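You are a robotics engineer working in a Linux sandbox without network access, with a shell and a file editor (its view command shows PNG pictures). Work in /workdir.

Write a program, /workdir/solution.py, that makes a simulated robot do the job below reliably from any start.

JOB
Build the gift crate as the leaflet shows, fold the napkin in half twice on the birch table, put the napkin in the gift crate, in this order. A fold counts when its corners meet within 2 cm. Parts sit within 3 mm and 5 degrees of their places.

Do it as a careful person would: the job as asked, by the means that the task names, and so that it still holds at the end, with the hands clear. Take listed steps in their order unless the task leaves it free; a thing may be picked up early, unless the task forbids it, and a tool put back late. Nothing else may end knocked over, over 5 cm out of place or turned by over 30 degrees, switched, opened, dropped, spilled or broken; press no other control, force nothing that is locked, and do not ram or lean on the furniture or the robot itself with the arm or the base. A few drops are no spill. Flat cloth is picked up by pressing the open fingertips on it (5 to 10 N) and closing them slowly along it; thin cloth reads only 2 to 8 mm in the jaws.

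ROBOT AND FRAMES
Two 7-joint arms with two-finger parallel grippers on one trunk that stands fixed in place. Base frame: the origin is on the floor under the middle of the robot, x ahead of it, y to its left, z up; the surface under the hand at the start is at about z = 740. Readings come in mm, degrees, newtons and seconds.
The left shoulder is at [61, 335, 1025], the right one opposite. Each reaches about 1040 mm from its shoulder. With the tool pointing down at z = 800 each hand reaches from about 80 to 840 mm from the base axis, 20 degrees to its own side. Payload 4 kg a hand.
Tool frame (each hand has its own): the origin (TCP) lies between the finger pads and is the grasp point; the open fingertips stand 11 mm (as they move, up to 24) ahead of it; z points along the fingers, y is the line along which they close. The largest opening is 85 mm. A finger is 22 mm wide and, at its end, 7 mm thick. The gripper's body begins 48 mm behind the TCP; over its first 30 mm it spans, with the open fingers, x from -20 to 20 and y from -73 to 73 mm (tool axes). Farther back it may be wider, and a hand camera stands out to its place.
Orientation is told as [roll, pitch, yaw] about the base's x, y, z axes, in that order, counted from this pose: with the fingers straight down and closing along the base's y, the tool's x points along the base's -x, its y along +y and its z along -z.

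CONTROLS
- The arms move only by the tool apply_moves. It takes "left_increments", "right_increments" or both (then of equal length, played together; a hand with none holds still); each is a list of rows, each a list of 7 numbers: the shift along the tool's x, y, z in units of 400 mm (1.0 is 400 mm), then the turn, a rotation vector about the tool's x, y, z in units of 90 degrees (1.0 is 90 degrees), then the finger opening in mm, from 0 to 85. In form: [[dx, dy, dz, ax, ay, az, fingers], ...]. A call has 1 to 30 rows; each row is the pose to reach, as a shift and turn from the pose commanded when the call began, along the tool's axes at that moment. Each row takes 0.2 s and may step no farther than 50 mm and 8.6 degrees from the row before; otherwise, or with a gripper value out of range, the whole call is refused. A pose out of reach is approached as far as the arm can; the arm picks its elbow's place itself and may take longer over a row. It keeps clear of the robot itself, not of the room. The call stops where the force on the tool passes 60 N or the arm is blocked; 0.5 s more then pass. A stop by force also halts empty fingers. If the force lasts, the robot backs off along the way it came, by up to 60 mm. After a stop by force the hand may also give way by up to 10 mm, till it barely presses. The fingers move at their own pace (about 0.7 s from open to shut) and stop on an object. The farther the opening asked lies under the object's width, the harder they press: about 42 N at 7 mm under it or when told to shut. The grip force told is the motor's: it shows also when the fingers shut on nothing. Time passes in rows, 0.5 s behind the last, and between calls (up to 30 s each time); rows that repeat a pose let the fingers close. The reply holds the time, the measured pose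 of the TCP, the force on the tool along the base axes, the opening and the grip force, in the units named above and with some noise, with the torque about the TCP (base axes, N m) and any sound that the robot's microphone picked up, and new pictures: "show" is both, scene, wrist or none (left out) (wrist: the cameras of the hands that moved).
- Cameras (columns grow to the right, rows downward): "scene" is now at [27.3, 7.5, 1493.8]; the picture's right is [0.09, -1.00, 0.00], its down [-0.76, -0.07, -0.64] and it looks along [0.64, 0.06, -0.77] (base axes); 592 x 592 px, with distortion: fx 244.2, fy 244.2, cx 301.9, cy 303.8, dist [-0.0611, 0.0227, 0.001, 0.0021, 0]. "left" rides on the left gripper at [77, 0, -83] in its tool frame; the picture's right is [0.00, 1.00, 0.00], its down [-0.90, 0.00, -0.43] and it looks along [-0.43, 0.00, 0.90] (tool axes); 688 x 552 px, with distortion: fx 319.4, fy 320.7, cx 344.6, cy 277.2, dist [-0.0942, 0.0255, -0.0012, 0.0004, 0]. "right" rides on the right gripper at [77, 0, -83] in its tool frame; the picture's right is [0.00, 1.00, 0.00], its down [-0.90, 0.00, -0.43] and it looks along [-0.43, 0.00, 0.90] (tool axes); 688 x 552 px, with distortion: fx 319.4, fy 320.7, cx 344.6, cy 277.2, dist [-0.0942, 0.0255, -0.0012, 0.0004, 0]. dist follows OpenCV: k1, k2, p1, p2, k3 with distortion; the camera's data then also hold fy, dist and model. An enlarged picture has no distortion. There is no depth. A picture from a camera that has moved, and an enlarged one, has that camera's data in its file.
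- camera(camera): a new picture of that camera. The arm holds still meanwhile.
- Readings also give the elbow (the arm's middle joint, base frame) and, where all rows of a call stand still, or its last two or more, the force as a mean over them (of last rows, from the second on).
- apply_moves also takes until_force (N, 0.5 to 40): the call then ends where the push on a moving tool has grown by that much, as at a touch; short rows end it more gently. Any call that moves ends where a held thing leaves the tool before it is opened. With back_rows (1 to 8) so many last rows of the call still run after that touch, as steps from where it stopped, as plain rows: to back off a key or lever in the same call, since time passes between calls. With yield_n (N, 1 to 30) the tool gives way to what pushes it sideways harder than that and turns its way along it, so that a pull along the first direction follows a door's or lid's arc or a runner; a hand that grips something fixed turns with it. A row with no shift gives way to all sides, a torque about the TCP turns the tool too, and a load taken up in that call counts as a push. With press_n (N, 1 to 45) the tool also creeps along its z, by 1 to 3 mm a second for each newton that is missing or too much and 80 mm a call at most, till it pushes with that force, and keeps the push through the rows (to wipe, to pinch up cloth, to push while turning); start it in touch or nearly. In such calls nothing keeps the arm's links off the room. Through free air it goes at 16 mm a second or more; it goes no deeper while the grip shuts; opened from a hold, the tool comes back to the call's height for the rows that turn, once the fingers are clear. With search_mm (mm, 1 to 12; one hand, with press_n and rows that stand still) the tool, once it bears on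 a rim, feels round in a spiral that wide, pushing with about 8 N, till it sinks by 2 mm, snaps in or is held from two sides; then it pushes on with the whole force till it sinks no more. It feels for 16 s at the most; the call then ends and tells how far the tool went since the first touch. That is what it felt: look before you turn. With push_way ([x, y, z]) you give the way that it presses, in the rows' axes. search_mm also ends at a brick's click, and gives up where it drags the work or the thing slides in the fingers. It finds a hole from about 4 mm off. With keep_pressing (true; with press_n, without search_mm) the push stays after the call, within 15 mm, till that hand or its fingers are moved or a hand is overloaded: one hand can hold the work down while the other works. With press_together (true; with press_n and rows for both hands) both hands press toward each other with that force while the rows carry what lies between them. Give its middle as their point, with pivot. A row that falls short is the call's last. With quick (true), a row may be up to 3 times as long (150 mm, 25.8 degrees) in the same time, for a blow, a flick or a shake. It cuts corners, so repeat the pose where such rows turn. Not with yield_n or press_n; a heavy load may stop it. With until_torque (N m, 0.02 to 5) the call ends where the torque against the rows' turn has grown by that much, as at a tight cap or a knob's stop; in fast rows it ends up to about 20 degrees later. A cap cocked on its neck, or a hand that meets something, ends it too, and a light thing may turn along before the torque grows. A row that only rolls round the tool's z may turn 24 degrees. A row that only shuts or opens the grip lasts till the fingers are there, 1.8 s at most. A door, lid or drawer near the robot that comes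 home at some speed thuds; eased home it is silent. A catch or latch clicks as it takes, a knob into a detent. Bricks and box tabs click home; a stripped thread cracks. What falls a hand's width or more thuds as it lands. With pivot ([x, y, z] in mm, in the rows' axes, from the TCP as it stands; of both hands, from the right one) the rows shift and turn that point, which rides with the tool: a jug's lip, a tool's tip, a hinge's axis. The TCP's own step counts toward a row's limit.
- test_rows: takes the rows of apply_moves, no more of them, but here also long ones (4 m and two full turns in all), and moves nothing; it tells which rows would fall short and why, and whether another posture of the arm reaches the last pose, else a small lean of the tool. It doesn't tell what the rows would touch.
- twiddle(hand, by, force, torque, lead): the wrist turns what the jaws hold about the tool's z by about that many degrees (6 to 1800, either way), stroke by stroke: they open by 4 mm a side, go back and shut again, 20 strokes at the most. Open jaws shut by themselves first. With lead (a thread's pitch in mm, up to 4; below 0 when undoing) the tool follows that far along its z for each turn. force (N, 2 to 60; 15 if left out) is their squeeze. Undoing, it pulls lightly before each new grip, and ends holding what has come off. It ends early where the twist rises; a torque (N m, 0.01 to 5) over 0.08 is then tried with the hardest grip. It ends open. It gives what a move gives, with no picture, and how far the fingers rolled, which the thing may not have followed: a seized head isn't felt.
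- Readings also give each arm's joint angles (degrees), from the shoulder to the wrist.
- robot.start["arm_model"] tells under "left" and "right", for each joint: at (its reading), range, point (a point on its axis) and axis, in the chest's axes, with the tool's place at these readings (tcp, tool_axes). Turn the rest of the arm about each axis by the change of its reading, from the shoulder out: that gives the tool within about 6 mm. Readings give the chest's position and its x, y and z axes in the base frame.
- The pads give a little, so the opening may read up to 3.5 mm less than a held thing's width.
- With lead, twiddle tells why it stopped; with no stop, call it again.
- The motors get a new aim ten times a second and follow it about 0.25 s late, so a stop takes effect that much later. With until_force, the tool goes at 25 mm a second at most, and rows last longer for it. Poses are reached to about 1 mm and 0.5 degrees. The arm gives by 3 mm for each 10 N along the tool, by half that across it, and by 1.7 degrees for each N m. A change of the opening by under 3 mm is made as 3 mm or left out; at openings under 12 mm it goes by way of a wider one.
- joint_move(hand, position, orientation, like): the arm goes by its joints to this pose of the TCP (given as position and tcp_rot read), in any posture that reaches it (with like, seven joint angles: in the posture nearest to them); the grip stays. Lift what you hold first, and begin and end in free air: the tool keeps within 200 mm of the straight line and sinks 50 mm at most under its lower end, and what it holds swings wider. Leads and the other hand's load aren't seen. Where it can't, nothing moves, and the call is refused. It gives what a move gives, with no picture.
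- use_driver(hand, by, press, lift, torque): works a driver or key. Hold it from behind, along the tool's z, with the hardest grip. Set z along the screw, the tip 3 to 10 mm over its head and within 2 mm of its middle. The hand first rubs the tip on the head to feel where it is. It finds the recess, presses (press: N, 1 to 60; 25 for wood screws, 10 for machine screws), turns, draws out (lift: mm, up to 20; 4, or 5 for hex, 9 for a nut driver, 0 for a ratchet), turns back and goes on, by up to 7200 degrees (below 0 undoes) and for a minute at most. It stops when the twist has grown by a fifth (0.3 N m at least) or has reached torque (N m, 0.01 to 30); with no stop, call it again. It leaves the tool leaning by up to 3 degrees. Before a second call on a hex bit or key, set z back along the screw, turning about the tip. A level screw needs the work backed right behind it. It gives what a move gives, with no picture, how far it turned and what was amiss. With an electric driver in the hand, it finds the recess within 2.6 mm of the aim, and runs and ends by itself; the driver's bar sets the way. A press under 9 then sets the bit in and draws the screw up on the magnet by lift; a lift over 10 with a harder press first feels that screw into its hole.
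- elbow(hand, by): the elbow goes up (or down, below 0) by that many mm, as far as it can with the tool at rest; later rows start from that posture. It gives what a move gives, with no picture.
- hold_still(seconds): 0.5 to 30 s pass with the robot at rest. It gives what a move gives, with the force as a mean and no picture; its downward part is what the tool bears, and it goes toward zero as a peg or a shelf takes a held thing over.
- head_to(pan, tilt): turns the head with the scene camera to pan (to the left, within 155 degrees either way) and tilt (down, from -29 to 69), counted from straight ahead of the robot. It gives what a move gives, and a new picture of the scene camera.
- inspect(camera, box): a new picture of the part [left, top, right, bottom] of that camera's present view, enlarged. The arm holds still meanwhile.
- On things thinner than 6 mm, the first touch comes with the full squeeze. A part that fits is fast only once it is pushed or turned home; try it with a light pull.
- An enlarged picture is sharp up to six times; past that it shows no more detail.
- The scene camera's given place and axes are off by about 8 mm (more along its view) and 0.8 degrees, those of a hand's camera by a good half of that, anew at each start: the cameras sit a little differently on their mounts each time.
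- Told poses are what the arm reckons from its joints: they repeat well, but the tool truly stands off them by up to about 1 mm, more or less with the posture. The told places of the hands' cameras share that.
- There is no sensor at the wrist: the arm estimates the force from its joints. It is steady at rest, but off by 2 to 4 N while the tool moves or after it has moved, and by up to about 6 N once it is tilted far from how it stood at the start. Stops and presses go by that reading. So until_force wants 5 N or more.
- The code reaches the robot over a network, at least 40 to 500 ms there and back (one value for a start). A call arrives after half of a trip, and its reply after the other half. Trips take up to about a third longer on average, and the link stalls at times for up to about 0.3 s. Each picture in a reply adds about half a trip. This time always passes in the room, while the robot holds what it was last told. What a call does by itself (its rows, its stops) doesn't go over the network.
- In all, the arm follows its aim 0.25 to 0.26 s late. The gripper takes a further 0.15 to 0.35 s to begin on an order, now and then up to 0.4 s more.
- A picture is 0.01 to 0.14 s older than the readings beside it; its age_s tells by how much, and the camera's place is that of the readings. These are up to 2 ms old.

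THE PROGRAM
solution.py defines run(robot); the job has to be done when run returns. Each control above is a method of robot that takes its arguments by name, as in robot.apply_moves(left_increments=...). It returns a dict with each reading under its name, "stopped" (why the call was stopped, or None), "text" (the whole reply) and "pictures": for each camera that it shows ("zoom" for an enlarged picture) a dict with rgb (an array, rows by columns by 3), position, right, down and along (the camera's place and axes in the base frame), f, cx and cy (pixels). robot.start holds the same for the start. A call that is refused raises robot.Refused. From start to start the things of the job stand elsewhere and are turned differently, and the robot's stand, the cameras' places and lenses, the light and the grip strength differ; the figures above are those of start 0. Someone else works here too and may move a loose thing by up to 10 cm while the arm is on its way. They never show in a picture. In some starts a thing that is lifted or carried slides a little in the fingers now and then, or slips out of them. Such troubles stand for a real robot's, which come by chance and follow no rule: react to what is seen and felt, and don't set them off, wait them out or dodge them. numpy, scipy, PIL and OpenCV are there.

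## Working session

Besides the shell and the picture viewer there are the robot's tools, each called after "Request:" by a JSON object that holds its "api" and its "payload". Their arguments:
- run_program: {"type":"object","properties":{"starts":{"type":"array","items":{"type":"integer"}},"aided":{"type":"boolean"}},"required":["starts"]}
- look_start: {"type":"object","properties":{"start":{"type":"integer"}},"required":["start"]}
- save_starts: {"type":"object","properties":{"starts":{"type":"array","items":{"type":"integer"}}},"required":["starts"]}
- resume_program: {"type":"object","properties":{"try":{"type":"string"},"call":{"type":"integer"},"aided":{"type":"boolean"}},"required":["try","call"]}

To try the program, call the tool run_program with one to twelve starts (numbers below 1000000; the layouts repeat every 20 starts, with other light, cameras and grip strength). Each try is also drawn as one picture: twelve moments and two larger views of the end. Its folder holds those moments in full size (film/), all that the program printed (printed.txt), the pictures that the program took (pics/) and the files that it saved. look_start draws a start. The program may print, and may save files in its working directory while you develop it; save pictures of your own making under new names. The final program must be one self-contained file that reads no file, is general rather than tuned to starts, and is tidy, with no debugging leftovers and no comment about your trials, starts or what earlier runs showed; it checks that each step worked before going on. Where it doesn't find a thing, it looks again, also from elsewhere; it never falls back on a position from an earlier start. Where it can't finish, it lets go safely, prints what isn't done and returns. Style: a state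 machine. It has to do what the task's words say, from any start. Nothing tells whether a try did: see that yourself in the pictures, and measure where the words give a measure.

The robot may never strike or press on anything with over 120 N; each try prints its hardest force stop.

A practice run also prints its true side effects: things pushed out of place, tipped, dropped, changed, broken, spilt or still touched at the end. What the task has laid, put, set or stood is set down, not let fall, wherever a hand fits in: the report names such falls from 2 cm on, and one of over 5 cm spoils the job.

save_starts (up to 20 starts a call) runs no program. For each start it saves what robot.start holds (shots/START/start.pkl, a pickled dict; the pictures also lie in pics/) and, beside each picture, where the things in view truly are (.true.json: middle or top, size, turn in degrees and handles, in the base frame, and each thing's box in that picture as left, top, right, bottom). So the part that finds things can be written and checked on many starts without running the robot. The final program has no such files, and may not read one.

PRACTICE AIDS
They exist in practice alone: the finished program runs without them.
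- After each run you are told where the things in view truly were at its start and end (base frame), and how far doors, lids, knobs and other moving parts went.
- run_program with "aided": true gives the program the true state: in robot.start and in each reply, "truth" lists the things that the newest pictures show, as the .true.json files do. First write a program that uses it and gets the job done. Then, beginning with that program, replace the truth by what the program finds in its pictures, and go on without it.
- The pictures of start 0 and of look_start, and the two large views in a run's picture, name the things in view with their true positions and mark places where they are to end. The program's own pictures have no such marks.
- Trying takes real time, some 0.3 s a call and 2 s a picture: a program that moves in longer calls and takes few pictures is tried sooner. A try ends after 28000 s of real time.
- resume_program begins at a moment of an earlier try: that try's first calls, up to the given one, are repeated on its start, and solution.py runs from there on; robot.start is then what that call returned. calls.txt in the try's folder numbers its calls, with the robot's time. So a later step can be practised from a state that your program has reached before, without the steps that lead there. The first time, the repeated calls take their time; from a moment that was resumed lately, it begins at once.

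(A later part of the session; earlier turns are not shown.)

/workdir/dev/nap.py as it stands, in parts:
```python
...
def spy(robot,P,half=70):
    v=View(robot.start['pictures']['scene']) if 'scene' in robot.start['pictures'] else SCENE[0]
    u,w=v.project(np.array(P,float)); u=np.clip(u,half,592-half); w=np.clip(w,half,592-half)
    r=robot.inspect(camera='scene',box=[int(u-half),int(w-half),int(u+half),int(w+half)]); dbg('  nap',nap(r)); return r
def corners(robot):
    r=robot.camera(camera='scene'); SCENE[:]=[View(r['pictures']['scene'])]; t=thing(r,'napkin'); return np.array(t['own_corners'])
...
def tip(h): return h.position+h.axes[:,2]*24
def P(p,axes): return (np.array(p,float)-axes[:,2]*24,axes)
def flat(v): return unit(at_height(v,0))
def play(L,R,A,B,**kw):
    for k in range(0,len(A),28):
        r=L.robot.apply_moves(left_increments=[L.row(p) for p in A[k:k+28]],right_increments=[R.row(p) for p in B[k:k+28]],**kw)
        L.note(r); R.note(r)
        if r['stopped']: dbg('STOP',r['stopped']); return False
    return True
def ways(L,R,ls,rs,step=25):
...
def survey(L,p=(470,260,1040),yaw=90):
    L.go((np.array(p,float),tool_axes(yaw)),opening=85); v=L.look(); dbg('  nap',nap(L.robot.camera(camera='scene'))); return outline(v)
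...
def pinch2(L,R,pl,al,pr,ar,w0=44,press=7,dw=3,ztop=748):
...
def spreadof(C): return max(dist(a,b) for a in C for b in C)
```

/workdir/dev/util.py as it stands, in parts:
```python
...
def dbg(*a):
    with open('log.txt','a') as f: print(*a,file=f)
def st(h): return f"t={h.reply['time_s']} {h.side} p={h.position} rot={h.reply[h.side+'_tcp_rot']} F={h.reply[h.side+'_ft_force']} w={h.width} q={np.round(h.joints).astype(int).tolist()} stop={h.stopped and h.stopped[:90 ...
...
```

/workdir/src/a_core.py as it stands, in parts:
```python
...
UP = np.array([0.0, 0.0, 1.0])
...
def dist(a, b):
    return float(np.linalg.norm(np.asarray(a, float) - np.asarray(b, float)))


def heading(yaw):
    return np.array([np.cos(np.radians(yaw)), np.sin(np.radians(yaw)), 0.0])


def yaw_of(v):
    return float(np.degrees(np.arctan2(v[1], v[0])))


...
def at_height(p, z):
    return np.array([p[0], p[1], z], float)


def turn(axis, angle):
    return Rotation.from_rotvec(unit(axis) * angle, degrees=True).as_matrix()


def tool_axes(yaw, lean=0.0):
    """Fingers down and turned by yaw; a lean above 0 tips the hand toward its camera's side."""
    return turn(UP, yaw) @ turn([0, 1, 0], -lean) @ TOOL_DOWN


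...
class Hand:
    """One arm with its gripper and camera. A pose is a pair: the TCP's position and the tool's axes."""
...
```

```bash
cd /workdir; sh dev/see 26 4 4 480 '[mt]' | tr -d '\n' | sed 's/\]\]/]]\n/g'
```

```text
  nap ([[567, 455, 743], [570, 145, 747], [320, 136, 741], [318, 457, 743]]
, 764.0, 0.88)[[567. 455. 743.] [570. 145. 747.] [320. 136. 741.] [318. 457. 743.]]
 321.01246081733336pinch2 [478.16 442.31 741.4 ] [480.58 154.78 741.6 ] 2.0 2.0 12.2 [-1.8, -1.4, 5.8] [-1.4, -1.0, 6.2] None[[551. 459. 743.] [555. 149. 747.] [337. 135. 741.] [337. 458. 743.]]
[[310. 461. 762.] [320. 149. 762.] [287. 138. 754.] [286. 458. 759.]]
  nap ([[315, 461, 762], [325, 149, 763], [290, 138, 754], [289, 458, 758]]
, 912.0, 0.11)[[354. 463. 741.] [355. 145. 742.] [345. 138. 741.] [348. 460. 744.]]
[[354. 463. 741.] [355. 145. 742.] [345. 138. 741.] [347. 460. 743.]]
  nap ([[354, 463, 741], [355, 145, 742], [345, 138, 741], [347, 460, 743]]
, 754.0, 0.53)pinch2 [489.17 299.5  742.66] [369.04 303.27 742.1 ] 2.0 3.9 17.3 [-0.9, -0.5, 6.2] [1.0, -1.9, 6.7] None[[353. 445. 741.] [352. 162. 742.] [342. 157. 741.] [343. 438. 743.]]
[[351. 298. 761.] [363. 297. 761.] [354. 282. 764.] [332. 314. 776.]]
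 2.0 2.8[[346. 303. 742.] [364. 287. 741.] [348. 281. 741.] [337. 305. 741.]]
[[346. 307. 741.] [364. 287. 740.] [348. 281. 741.] [337. 307. 741.]]
 33.61547262794322  nap ([[346, 307, 741], [364, 287, 740], [348, 281, 741], [337, 307, 741]]
, 772.0, 0.27)124 229.6 s camera
```

View /workdir/v/a.png

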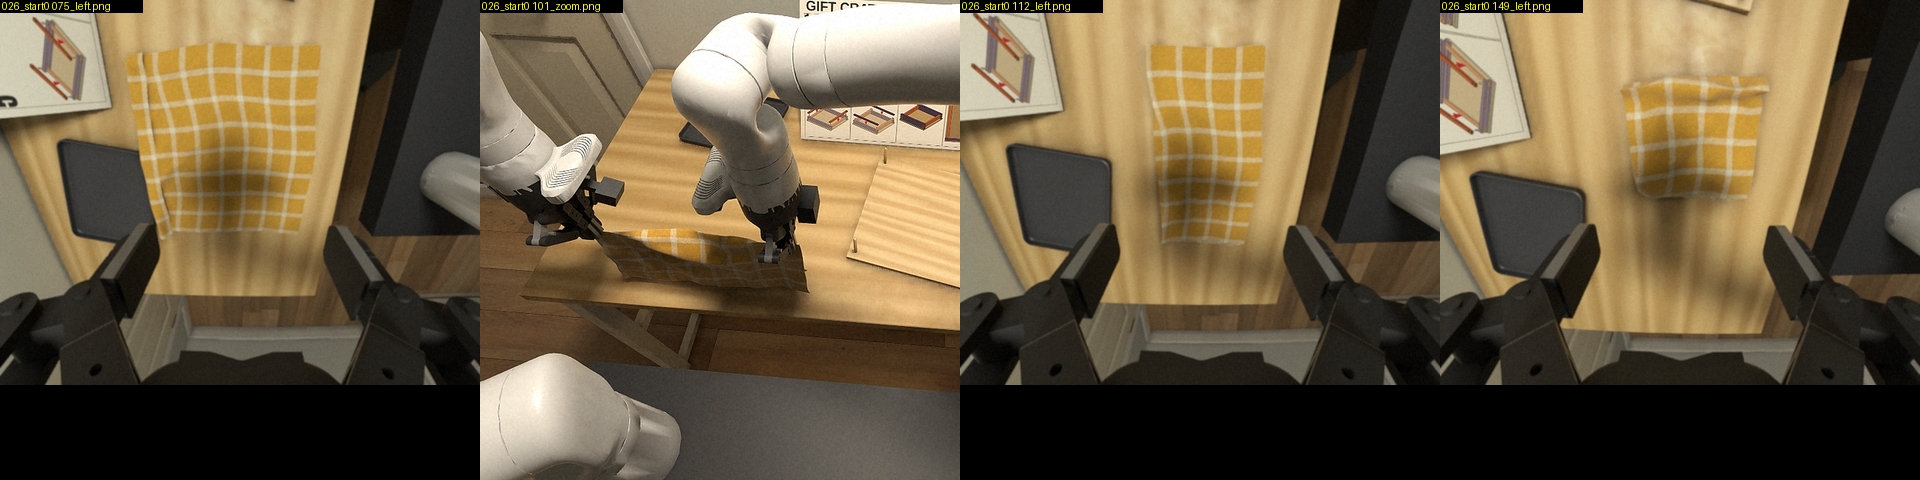

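```bash
cd /workdir; awk '{printf "%s %s %s;",$1,$2,substr($4,1,3)}' runs/026_start0/calls.txt | cut -c900-; cat >> dev/nap.py <<'EOF'

def cs(robot,tag=''):
    C=corners(robot); dbg(tag,C.astype(int).tolist(),'spread',round(spreadof(C))); return C
class Pair:
    def __init__(s,L,R):
        s.L,s.R=L,R; v=tip(L)-tip(R); s.a=yaw_of(v); s.d=np.linalg.norm(v[:2]); s.al,s.ar=L.axes,R.axes; s.c=(tip(L)+tip(R))/2
    def at(s,c,a=None,tilt=0,d=None):
        a=s.a if a is None else a; d=d or s.d; c=np.array(c,float); M=turn(heading(a),tilt)@turn(UP,a-s.a)
        return P(c+heading(a)*d/2,M@s.al),P(c-heading(a)*d/2,M@s.ar)
    def go(s,*stops,step=12):
        ps=[s.at(*k) for k in stops]; ok=ways(s.L,s.R,[p[0] for p in ps],[p[1] for p in ps],step)
        e=max(dist(s.L.position,ps[-1][0][0]),dist(s.R.position,ps[-1][1][0]))
        if e>5: dbg('SHORT',e,st(s.L),st(s.R))
    def open(s,w): s.L.opening=s.R.opening=w; play(s.L,s.R,[s.L.pose]*3,[s.R.pose]*3)
EOF
cat > dev/e16.py <<'EOF'
def run(robot):
    L=Hand(robot,'left'); R=Hand(robot,'right')
    C=cs(robot); m=C.mean(0); e=flat(C[3]-C[2]); n=np.cross(e,UP); a=yaw_of(n)
    L.go((np.array([500,450,950.]),tool_axes(180))); R.go((np.array([360,200,900.]),tool_axes(-180)))
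    pinch2(L,R,m+n*152,tool_axes(a+180,10),m+n*16,tool_axes(a-180,-15))
    cs(robot); p=Pair(L,R); c=p.c
    p.go((at_height(c,830),),(at_height(c,915),)); cs(robot,'hang'); dbg(L.width,R.width)
    p.go(*[(at_height(c+(np.array([260,240,0])-c)*t,915),p.a+(90-p.a)*t,15*t) for t in np.arange(1,7)/6],step=20); cs(robot,'turned'); spy(robot,[260,240,840],110)
    p.go(([225,240,915],90,20),([225,240,860],90,20)); cs(robot,'over edge')
    p.go(([320,240,845],90,20)); cs(robot); spy(robot,[300,240,800],110)
    p.go(([440,240,765],90,20),([480,240,750],90,20)); cs(robot); dbg(L.width,R.width)
    p.open(40); p.go(([500,240,880],90,10)); cs(robot)
    R.go((np.array([400,-100,1000.]),tool_axes(-90)))
    survey(L,(430,230,950))
EOF
sh dev/mk e16
```

```text
.4 app;75 153.6 app;76 157.1 app;77 157.2 cam;78 157.3 ins;79 158.3 app;80 160.1 app;81 163.0 app;82 164.0 app;83 164.1 cam;84 165.9 app;85 168.4 app;86 168.4 cam;87 170.6 app;88 173.1 app;89 173.2 cam;90 173.2 cam;91 173.4 cam;92 177.2 app;93 180.1 app;94 181.8 app;95 183.0 app;96 184.4 app;97 185.1 app;98 185.9 app;99 186.8 app;100 187.6 app;101 189.3 app;102 190.7 app;103 191.6 app;104 192.3 app;105 193.2 app;106 194.0 app;107 195.7 app;108 206.6 app;109 206.7 cam;110 208.8 app;111 212.2 app;112 212.2 cam;113 213.1 app;114 214.6 app;115 217.7 app;116 218.6 app;117 218.7 cam;118 220.5 app;119 223.1 app;120 223.2 cam;121 226.2 app;122 229.5 app;123 229.5 cam;124 229.6 cam;
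```

Request:
{"api": "resume_program", "payload": {"try": "026_start0", "call": 88, "aided": true}}

```text
start 0: the program ran to its end; ended at 236 s after 35 calls; force stops 0; side effects: none; picture: runs/027_start0/film.png
truly, at the start (base frame, mm): gift crate middle [453.0, -53.0, 770.0], turned -102.0 degrees; purple slat middle [298.0, -368.0, 752.0], turned -90.0 degrees; purple slat middle [334.0, -370.0, 752.0], turned -90.0 degrees; orange slat middle [511.0, -368.0, 752.0], turned -90.0 degrees; orange slat middle [547.0, -370.0, 752.0], turned -90.0 degrees; purple slat middle [369.0, -372.0, 752.0], turned -90.0 degrees; purple slat middle [405.0, -368.0, 752.0], turned -90.0 degrees; orange slat middle [582.0, -372.0, 752.0], turned -90.0 degrees; orange slat middle [780.0, -375.0, 744.0], turned -71.0 degrees; purple slat middle [440.0, -370.0, 752.0], turned -90.0 degrees; purple slat middle [476.0, -372.0, 752.0], turned -90.0 degrees; napkin middle [671.0, 378.0, 759.0], its own corners [[612.0, 483.0, 745.0], [576.0, 305.0, 756.0], [726.0, 270.0, 745.0], [768.0, 447.0, 745.0]], 30% lying open; birch table top [548.0, 50.0, 740.0], turned -90.0 degrees; gift crate top [453.0, -53.0, 751.0], turned -102.0 degrees; crate leaflet middle [725.0, 7.0, 873.0], turned -91.0 degrees; slat board middle [458.0, -370.0, 744.0], turned -90.0 degrees
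truly, at the end (base frame, mm): gift crate middle [453.0, -53.0, 770.0], turned -102.0 degrees; purple slat middle [298.0, -368.0, 752.0], turned -90.0 degrees; purple slat middle [334.0, -370.0, 752.0], turned -90.0 degrees; orange slat middle [511.0, -368.0, 752.0], turned -90.0 degrees; orange slat middle [547.0, -370.0, 752.0], turned -90.0 degrees; purple slat middle [369.0, -372.0, 752.0], turned -90.0 degrees; purple slat middle [405.0, -368.0, 752.0], turned -90.0 degrees; orange slat middle [582.0, -372.0, 752.0], turned -90.0 degrees; orange slat middle [780.0, -375.0, 744.0], turned -71.0 degrees; purple slat middle [440.0, -370.0, 752.0], turned -90.0 degrees; purple slat middle [476.0, -372.0, 752.0], turned -90.0 degrees; napkin middle [402.0, 202.0, 747.0], its own corners [[354.0, 103.0, 742.0], [348.0, 122.0, 750.0], [355.0, 114.0, 746.0], [354.0, 111.0, 753.0]], 27% lying open; birch table top [548.0, 50.0, 740.0], turned -90.0 degrees; gift crate top [453.0, -53.0, 751.0], turned -102.0 degrees; napkin tray middle [671.0, 376.0, 748.0], turned -101.0 degrees; slat board middle [458.0, -370.0, 744.0], turned -90.0 degrees
```

```bash
cd /workdir; sh dev/see 27 3 3 550 '[mt]'
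```

```text
 [[354, 463, 741], [355, 145, 742], [345, 138, 741], [347, 460, 743]] spread 325
pinch2 [503.37 299.85 741.96] [366.97 303.24 743.91] 0.0 3.6 15.1 [1.2, 0.2, 5.6] [-1.2, -3.3, 6.9] None
 [[333, 440, 741], [332, 171, 743], [319, 167, 741], [323, 431, 743]] spread 273
hang [[311, 300, 773], [332, 283, 770], [330, 285, 769], [330, 332, 775]] spread 49
0.0 3.1
turned [[245, 121, 775], [270, 133, 775], [260, 132, 773], [234, 135, 778]] spread 36
  nap ([[246, 123, 774], [272, 133, 775], [262, 133, 772], [237, 135, 777]], 926.0, 0.14)
over edge [[221, 117, 722], [235, 139, 717], [244, 125, 731], [208, 131, 723]] spread 37
 [[246, 109, 735], [244, 130, 727], [257, 127, 743], [243, 119, 737]] spread 23
  nap ([[246, 109, 735], [244, 130, 727], [257, 127, 743], [243, 119, 737]], 856.0, 0.14)
 [[356, 103, 743], [350, 121, 752], [357, 114, 748], [358, 111, 754]] spread 21
0.0 2.5
 [[354, 103, 742], [348, 122, 750], [355, 114, 746], [354, 111, 753]] spread 21
  nap ([[354, 103, 742], [348, 122, 750], [355, 114, 746], [354, 111, 753]], 768.0, 0.27)
123 236.3 s camera
```

View /workdir/v/a.png

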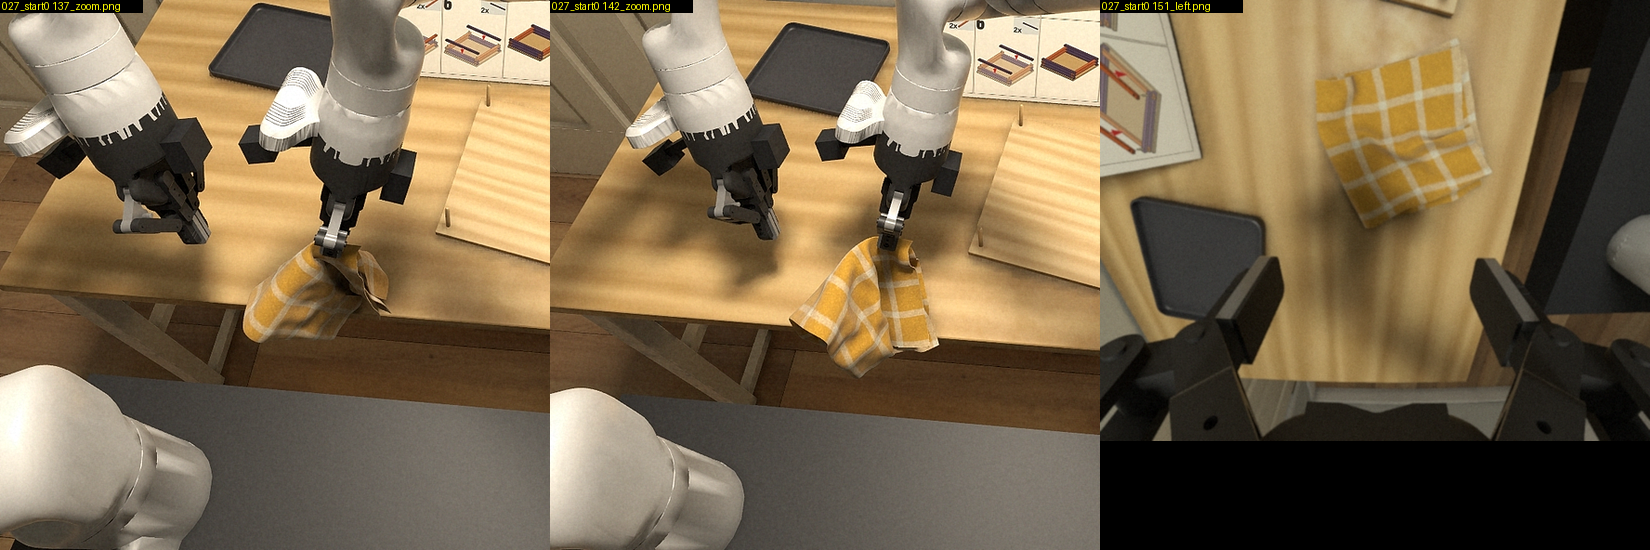

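```bash
cd /workdir; ls; ls src dev keep; wc -l src/* dev/*.py; cat src/a_core.py
```

```text
dev
keep
pics
runs
shots
solution.py
src
start0
v
dev:
base.py
e1.py
e10.py
e11.py
e12.py
e13.py
e14.py
e15.py
e16.py
e2.py
e3.py
e4.py
e5.py
e6.py
e7.py
e8.py
e9.py
held.pkl
m.py
mk
mounts.pkl
nap.py
odd.sh
off.py
plan_all.py
see
t1.py
t2.py
t3.py
t4.py
t5.py
t6.py
util.py

keep:
src_crate1

src:
a_core.py
b_slats.py
c_crate.py
f_build.py
z_run.py
  305 src/a_core.py
  218 src/b_slats.py
  200 src/c_crate.py
  331 src/f_build.py
   96 src/z_run.py
   49 dev/base.py
   17 dev/e1.py
    5 dev/e10.py
   18 dev/e11.py
   26 dev/e12.py
   15 dev/e13.py
   15 dev/e14.py
   25 dev/e15.py
   14 dev/e16.py
   23 dev/e2.py
   17 dev/e3.py
   10 dev/e4.py
   25 dev/e5.py
   15 dev/e6.py
    8 dev/e7.py
   15 dev/e8.py
   10 dev/e9.py
   13 dev/m.py
  118 dev/nap.py
   46 dev/off.py
   28 dev/plan_all.py
    6 dev/t1.py
    9 dev/t2.py
   28 dev/t3.py
   15 dev/t4.py
    8 dev/t5.py
    7 dev/t6.py
   10 dev/util.py
 1745 total
"""Builds the gift crate, folds the napkin twice on the table and lays it in the crate.

Lengths are in mm and angles in degrees, in the base frame unless said otherwise.
"""
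import collections
import itertools

import cv2
import numpy as np
from scipy import ndimage, optimize, stats
from scipy.spatial.transform import Rotation

UP = np.array([0.0, 0.0, 1.0])
TOOL_DOWN = np.diag([-1.0, 1.0, -1.0])
USUAL_CAST = np.array([0.05, -0.1])     # the tints of white, until a camera's own are measured


class Trouble(Exception):
    """The job cannot be carried on."""


class Interrupted(Exception):
    """A move through free air was stopped: the hand met something or lost what it held."""


# ---------------------------------------------------------------- geometry

def unit(v):
    v = np.asarray(v, float)
    return v / np.linalg.norm(v, axis=-1, keepdims=True)


def dist(a, b):
    return float(np.linalg.norm(np.asarray(a, float) - np.asarray(b, float)))


def heading(yaw):
    return np.array([np.cos(np.radians(yaw)), np.sin(np.radians(yaw)), 0.0])


def yaw_of(v):
    return float(np.degrees(np.arctan2(v[1], v[0])))


def nearest_turn(angle, to, period=360.0):
    """The angle, give or take whole periods, that lies nearest to another."""
    return to + (angle - to + period / 2) % period - period / 2


def at_height(p, z):
    return np.array([p[0], p[1], z], float)


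def turn(axis, angle):
    return Rotation.from_rotvec(unit(axis) * angle, degrees=True).as_matrix()


def tool_axes(yaw, lean=0.0):
    """Fingers down and turned by yaw; a lean above 0 tips the hand toward its camera's side."""
    return turn(UP, yaw) @ turn([0, 1, 0], -lean) @ TOOL_DOWN


def fingertip_reach(opening):
    """How far the fingertips stand ahead of the TCP."""
    return float(np.interp(opening, [0, 14, 26, 40, 60, 85], [24.0, 24.4, 23.9, 22.4, 18.8, 11.0]))


# ---------------------------------------------------------------- pictures

class View:
    """A picture with its camera, set right by the mount's error (shift, rotation vector) and the colour cast."""

    def __init__(self, picture, mount=np.zeros(6), cast=USUAL_CAST):
        self.picture, self.cast = picture, cast
        self.rgb = np.asarray(picture["rgb"])
        self.height, self.width = self.rgb.shape[:2]
        self.set_mount(mount)
        self.focal = np.array([picture["f"], picture.get("fy", picture["f"])], float)
        self.centre = np.array([picture["cx"], picture["cy"]], float) - 0.5
        self.distortion = np.array(picture.get("dist", np.zeros(5)), float)
        self.smooth = cv2.GaussianBlur(self.rgb.astype(np.float32), (0, 0), 0.8)

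    def set_mount(self, mount):
        told = np.column_stack([self.picture[k] for k in ("right", "down", "along")])
        self.position = np.asarray(self.picture["position"], float) + told @ mount[:3]
        self.axes = told @ Rotation.from_rotvec(mount[3:], degrees=True).as_matrix()

    def _distort(self, x, y):
        k1, k2, p1, p2, k3 = self.distortion
        r2 = x * x + y * y
        gain = 1 + r2 * (k1 + r2 * (k2 + r2 * k3))
        return (x * gain + 2 * p1 * x * y + p2 * (r2 + 2 * x * x),
                y * gain + p1 * (r2 + 2 * y * y) + 2 * p2 * x * y)

    def project(self, points):
        local = (np.asarray(points, float) - self.position) @ self.axes
        depth = np.maximum(local[..., 2], 1.0)
        x, y = self._distort(np.clip(local[..., 0] / depth, -9, 9), np.clip(local[..., 1] / depth, -9, 9))
        return np.stack([x, y], -1) * self.focal + self.centre

    def ray(self, pixels):
        seen = (np.asarray(pixels, float) - self.centre) / self.focal
        ideal = seen.copy()
        for _ in range(12):
            ideal += seen - np.stack(self._distort(ideal[..., 0], ideal[..., 1]), -1)
        return unit(np.concatenate([ideal, np.ones_like(ideal[..., :1])], -1) @ self.axes.T)

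    def on_level(self, pixels, z):
        rays = self.ray(pixels)
        return self.position + rays * ((z - self.position[2]) / rays[..., 2:])

    def shows(self, points, margin=2):
        px = self.project(points)
        return ((px[..., 0] >= margin) & (px[..., 0] < self.width - margin)
                & (px[..., 1] >= margin) & (px[..., 1] < self.height - margin))

    def mm_per_pixel(self, point):
        return dist(point, self.position) / self.focal[0]

    def colours(self, points):
        return sample(self.smooth, self.project(points))

    def tints(self, points):
        """Red and blue against green, as log ratios: shade hardly changes them."""
        colours = self.colours(points)
        red, green, blue = np.moveaxis(np.log(colours + 8.0), -1, 0)
        cut_off = 0.12 * ramp(colours[..., 0], 235, 252) * ramp(red - green, 0.1, 0.25)
        return red - green + cut_off - self.cast[0], blue - green - self.cast[1]

    def outline_fit(self, points, tangents, shifts, faint):
        """How well (up to 1) a model outline lies on the picture's edges, for each shift in pixels.

        faint is the relative step in colour per pixel that counts as half an edge.
        """
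        pixels = self.project(points)
        along = unit(self.project(points + 0.1 * tangents) - pixels)
        at = pixels + shifts[..., None, :]
        level = np.linalg.norm(sample(self.smooth, at), axis=-1) + 20
        edge, clutter = (np.linalg.norm(sample(self.smooth, at + d / 2) - sample(self.smooth, at - d / 2), axis=-1)
                         for d in (along[:, ::-1] * [1, -1], along))
        return ((edge - clutter) / (edge + clutter + faint * level)).mean(-1)


def square_of_shifts(span, step):
    steps = np.arange(-span, span + step / 2, step)
    return np.stack(np.meshgrid(steps, steps, indexing="ij"), -1)


def sample(image, pixels):
    shape = pixels.shape[:-1]
    flat = pixels.astype(np.float32).reshape(-1, 2)
    flat = np.pad(flat, ((0, -len(flat) % 1024), (0, 0))).reshape(-1, 1024, 2)
    found = cv2.remap(image, flat, None, cv2.INTER_LINEAR, borderMode=cv2.BORDER_REPLICATE)
    return found.reshape(-1, *image.shape[2:])[:int(np.prod(shape))].reshape(*shape, *image.shape[2:])


def ramp(values, zero, one):
    return np.clip((values - zero) / (one - zero), 0, 1)


class Grid:
    """A level raster in space: rows run along x, columns along y."""

    def __init__(self, low, high, z, step):
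        self.low, self.z, self.step = np.array(low[:2], float), z, step
        x, y = np.meshgrid(np.arange(low[0], high[0], step), np.arange(low[1], high[1], step), indexing="ij")
        self.points = np.stack([x, y, np.full_like(x, z, dtype=float)], -1)
        self.shape = x.shape

    def point(self, cells):
        xy = self.low + np.asarray(cells, float) * self.step
        return np.concatenate([xy, np.full_like(xy[..., :1], self.z)], -1)

    def cell(self, points):
        return (np.asarray(points, float)[..., :2] - self.low) / self.step

    def read(self, image, points):
        return ndimage.map_coordinates(image, np.moveaxis(self.cell(points), -1, 0), order=1)


def peak(scores):
    """Place of the highest score in a 2D array, between its cells."""
    best = np.array(np.unravel_index(np.argmax(scores), scores.shape))
    place = best.astype(float)
    for axis, step in enumerate(np.eye(2, dtype=int)):
        if 0 < best[axis] < scores.shape[axis] - 1:
            a, b, c = (scores[tuple(best + k * step)] for k in (-1, 0, 1))
            place[axis] += 0.5 * (a - c) / min(a - 2 * b + c, -1e-9)
    return place


# ---------------------------------------------------------------- arms

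class Hand:
    """One arm with its gripper and camera. A pose is a pair: the TCP's position and the tool's axes."""

    def __init__(self, robot, side):
        self.robot, self.side = robot, side
        self.sign = 1 if side == "left" else -1
        self.shoulder = np.array(robot.start["arm_model"][side]["point"][1]) + robot.start["chest position"]
        self.mount, self.cast = np.zeros(6), USUAL_CAST
        self.note(robot.start)
        self.opening = min(self.width, 85.0)

    def note(self, reply):
        self.position = np.array(reply[self.side + "_position"], float)
        self.axes = Rotation.from_euler("xyz", reply[self.side + "_tcp_rot"], degrees=True).as_matrix() @ TOOL_DOWN
        self.width = reply[self.side + "_grip_width"]
        self.joints = reply[self.side + "_joint angles"]
        self.stopped = reply["stopped"]
        self.reply = reply

    @property
    def pose(self):
        return self.position, self.axes

    def wrist_yaw(self, axes):
        """Yaw, counted within the range that this arm's wrist turns through."""
        return nearest_turn(yaw_of(axes[:, 1]) - 90, 140 * self.sign)

    def reaches(self, position, axes):
        wrist = position - 309.5 * axes[:, 2]
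        bend = self.sign * (self.wrist_yaw(axes) - yaw_of(wrist - self.shoulder))
        return 256 < dist(wrist, self.shoulder) < 720 and 5 < bend < 325

    def over_shoulder_zone(self, position, axes):
        """The pose, raised if the arm cannot fold so far."""
        wrist = position - 309.5 * axes[:, 2] - self.shoulder
        if np.linalg.norm(wrist) < 255:
            position = position + UP * (np.sqrt(255 ** 2 - wrist[0] ** 2 - wrist[1] ** 2) - wrist[2])
        return position, axes

    def path(self, stops, step=40.0, swing=8.0):
        """Poses along straight ways from here through the stops; the wrist turns as its range allows."""
        poses = [self.pose]
        for position, axes in stops:
            start, start_axes = poses[-1]
            spin = self.wrist_yaw(axes) - self.wrist_yaw(start_axes)
            rest = Rotation.from_matrix(start_axes.T @ turn(UP, -spin) @ axes).as_rotvec(degrees=True)
            count = int(np.ceil(max(dist(position, start) / step, (abs(spin) + np.linalg.norm(rest)) / swing) - 1e-3))
            poses += [(start + (position - start) * t,
                       turn(UP, spin * t) @ start_axes @ Rotation.from_rotvec(rest * t, degrees=True).as_matrix())
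                      for t in np.linspace(0, 1, count + 1)[1:]]
        return poses[1:] or poses

    def row(self, pose):
        shift = self.axes.T @ (pose[0] - self.position) / 400
        spin = Rotation.from_matrix(self.axes.T @ pose[1]).as_rotvec(degrees=True) / 90
        return [float(v) for v in (*shift, *spin, self.opening)]

    def command(self, poses, **options):
        self.note(self.robot.apply_moves(**{self.side + "_increments": [self.row(pose) for pose in poses]}, **options))

    def go(self, *stops, opening=None, step=40.0):
        """Through free air by way of the stops."""
        if opening is not None:
            self.opening = opening
        poses = [self.over_shoulder_zone(*pose) for pose in self.path(stops, step)]
        while poses:
            chunk, poses = poses[:14], poses[14:]
            self.command(self.path(chunk, 49.0, 8.5)[:30])
            if self.stopped:
                raise Interrupted(self.stopped)
            if dist(self.position, chunk[-1][0]) > 12 or dist(self.axes, chunk[-1][1]) > 0.15:
                raise Interrupted("the arm fell short")

    def feel(self, position, axes, force=6.0, step=2.5):
        """Slowly toward a pose, until the hand meets something. Tells whether it did."""
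        self.command(self.path([(position, axes)], max(step, dist(position, self.position) / 30)), until_force=force)
        return bool(self.stopped)

    def settle(self, position, axes):
        """Small corrections until the pose is met closely."""
        for _ in range(4):
            off = np.degrees(Rotation.from_matrix(self.axes.T @ axes).magnitude())
            if dist(self.position[:2], position[:2]) + 1.8 * off < 0.7 and abs(self.position[2] - position[2]) < 1.5:
                break
            self.go((position, axes))

    def rise(self, z, step=40.0):
        if self.position[2] < z - 3:
            self.go((at_height(self.position, z), self.axes), step=step)

    def grip(self, opening):
        self.opening = opening
        self.command([self.pose] * 3)

    def take_posture(self, position, yaw):
        """Goes to a pose with the elbow up and out, and the wrist's range centred as planned."""
        bearing = yaw_of(position - self.shoulder) * self.sign
        like = [-bearing - 20, 25, -30, 95, 15, 62, float(np.clip(165 + bearing - self.sign * yaw, -170, 170))]
        self.note(self.robot.joint_move(hand=self.side, position=[float(v) for v in position],
                                        orientation=[0.0, 0.0, float(nearest_turn(yaw, 0))], like=like))

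    def look(self):
        return View(self.robot.camera(camera=self.side)["pictures"][self.side], self.mount, self.cast)

    def look_closer(self, view, points, margin):
        """An enlarged picture round the points, with a margin in pixels."""
        pixels, size = view.project(points), np.array([view.width, view.height], float)
        low, high = pixels.min(0) - margin, pixels.max(0) + margin
        half = size / 2 * np.clip(((high - low) / size).max(), 1 / 6, 1)
        middle = np.clip((low + high) / 2, half, size - half)
        box = [int(round(v)) for v in (*(middle - half), *(middle + half))]
        return View(self.robot.inspect(camera=self.side, box=box)["pictures"]["zoom"], self.mount, self.cast)
```

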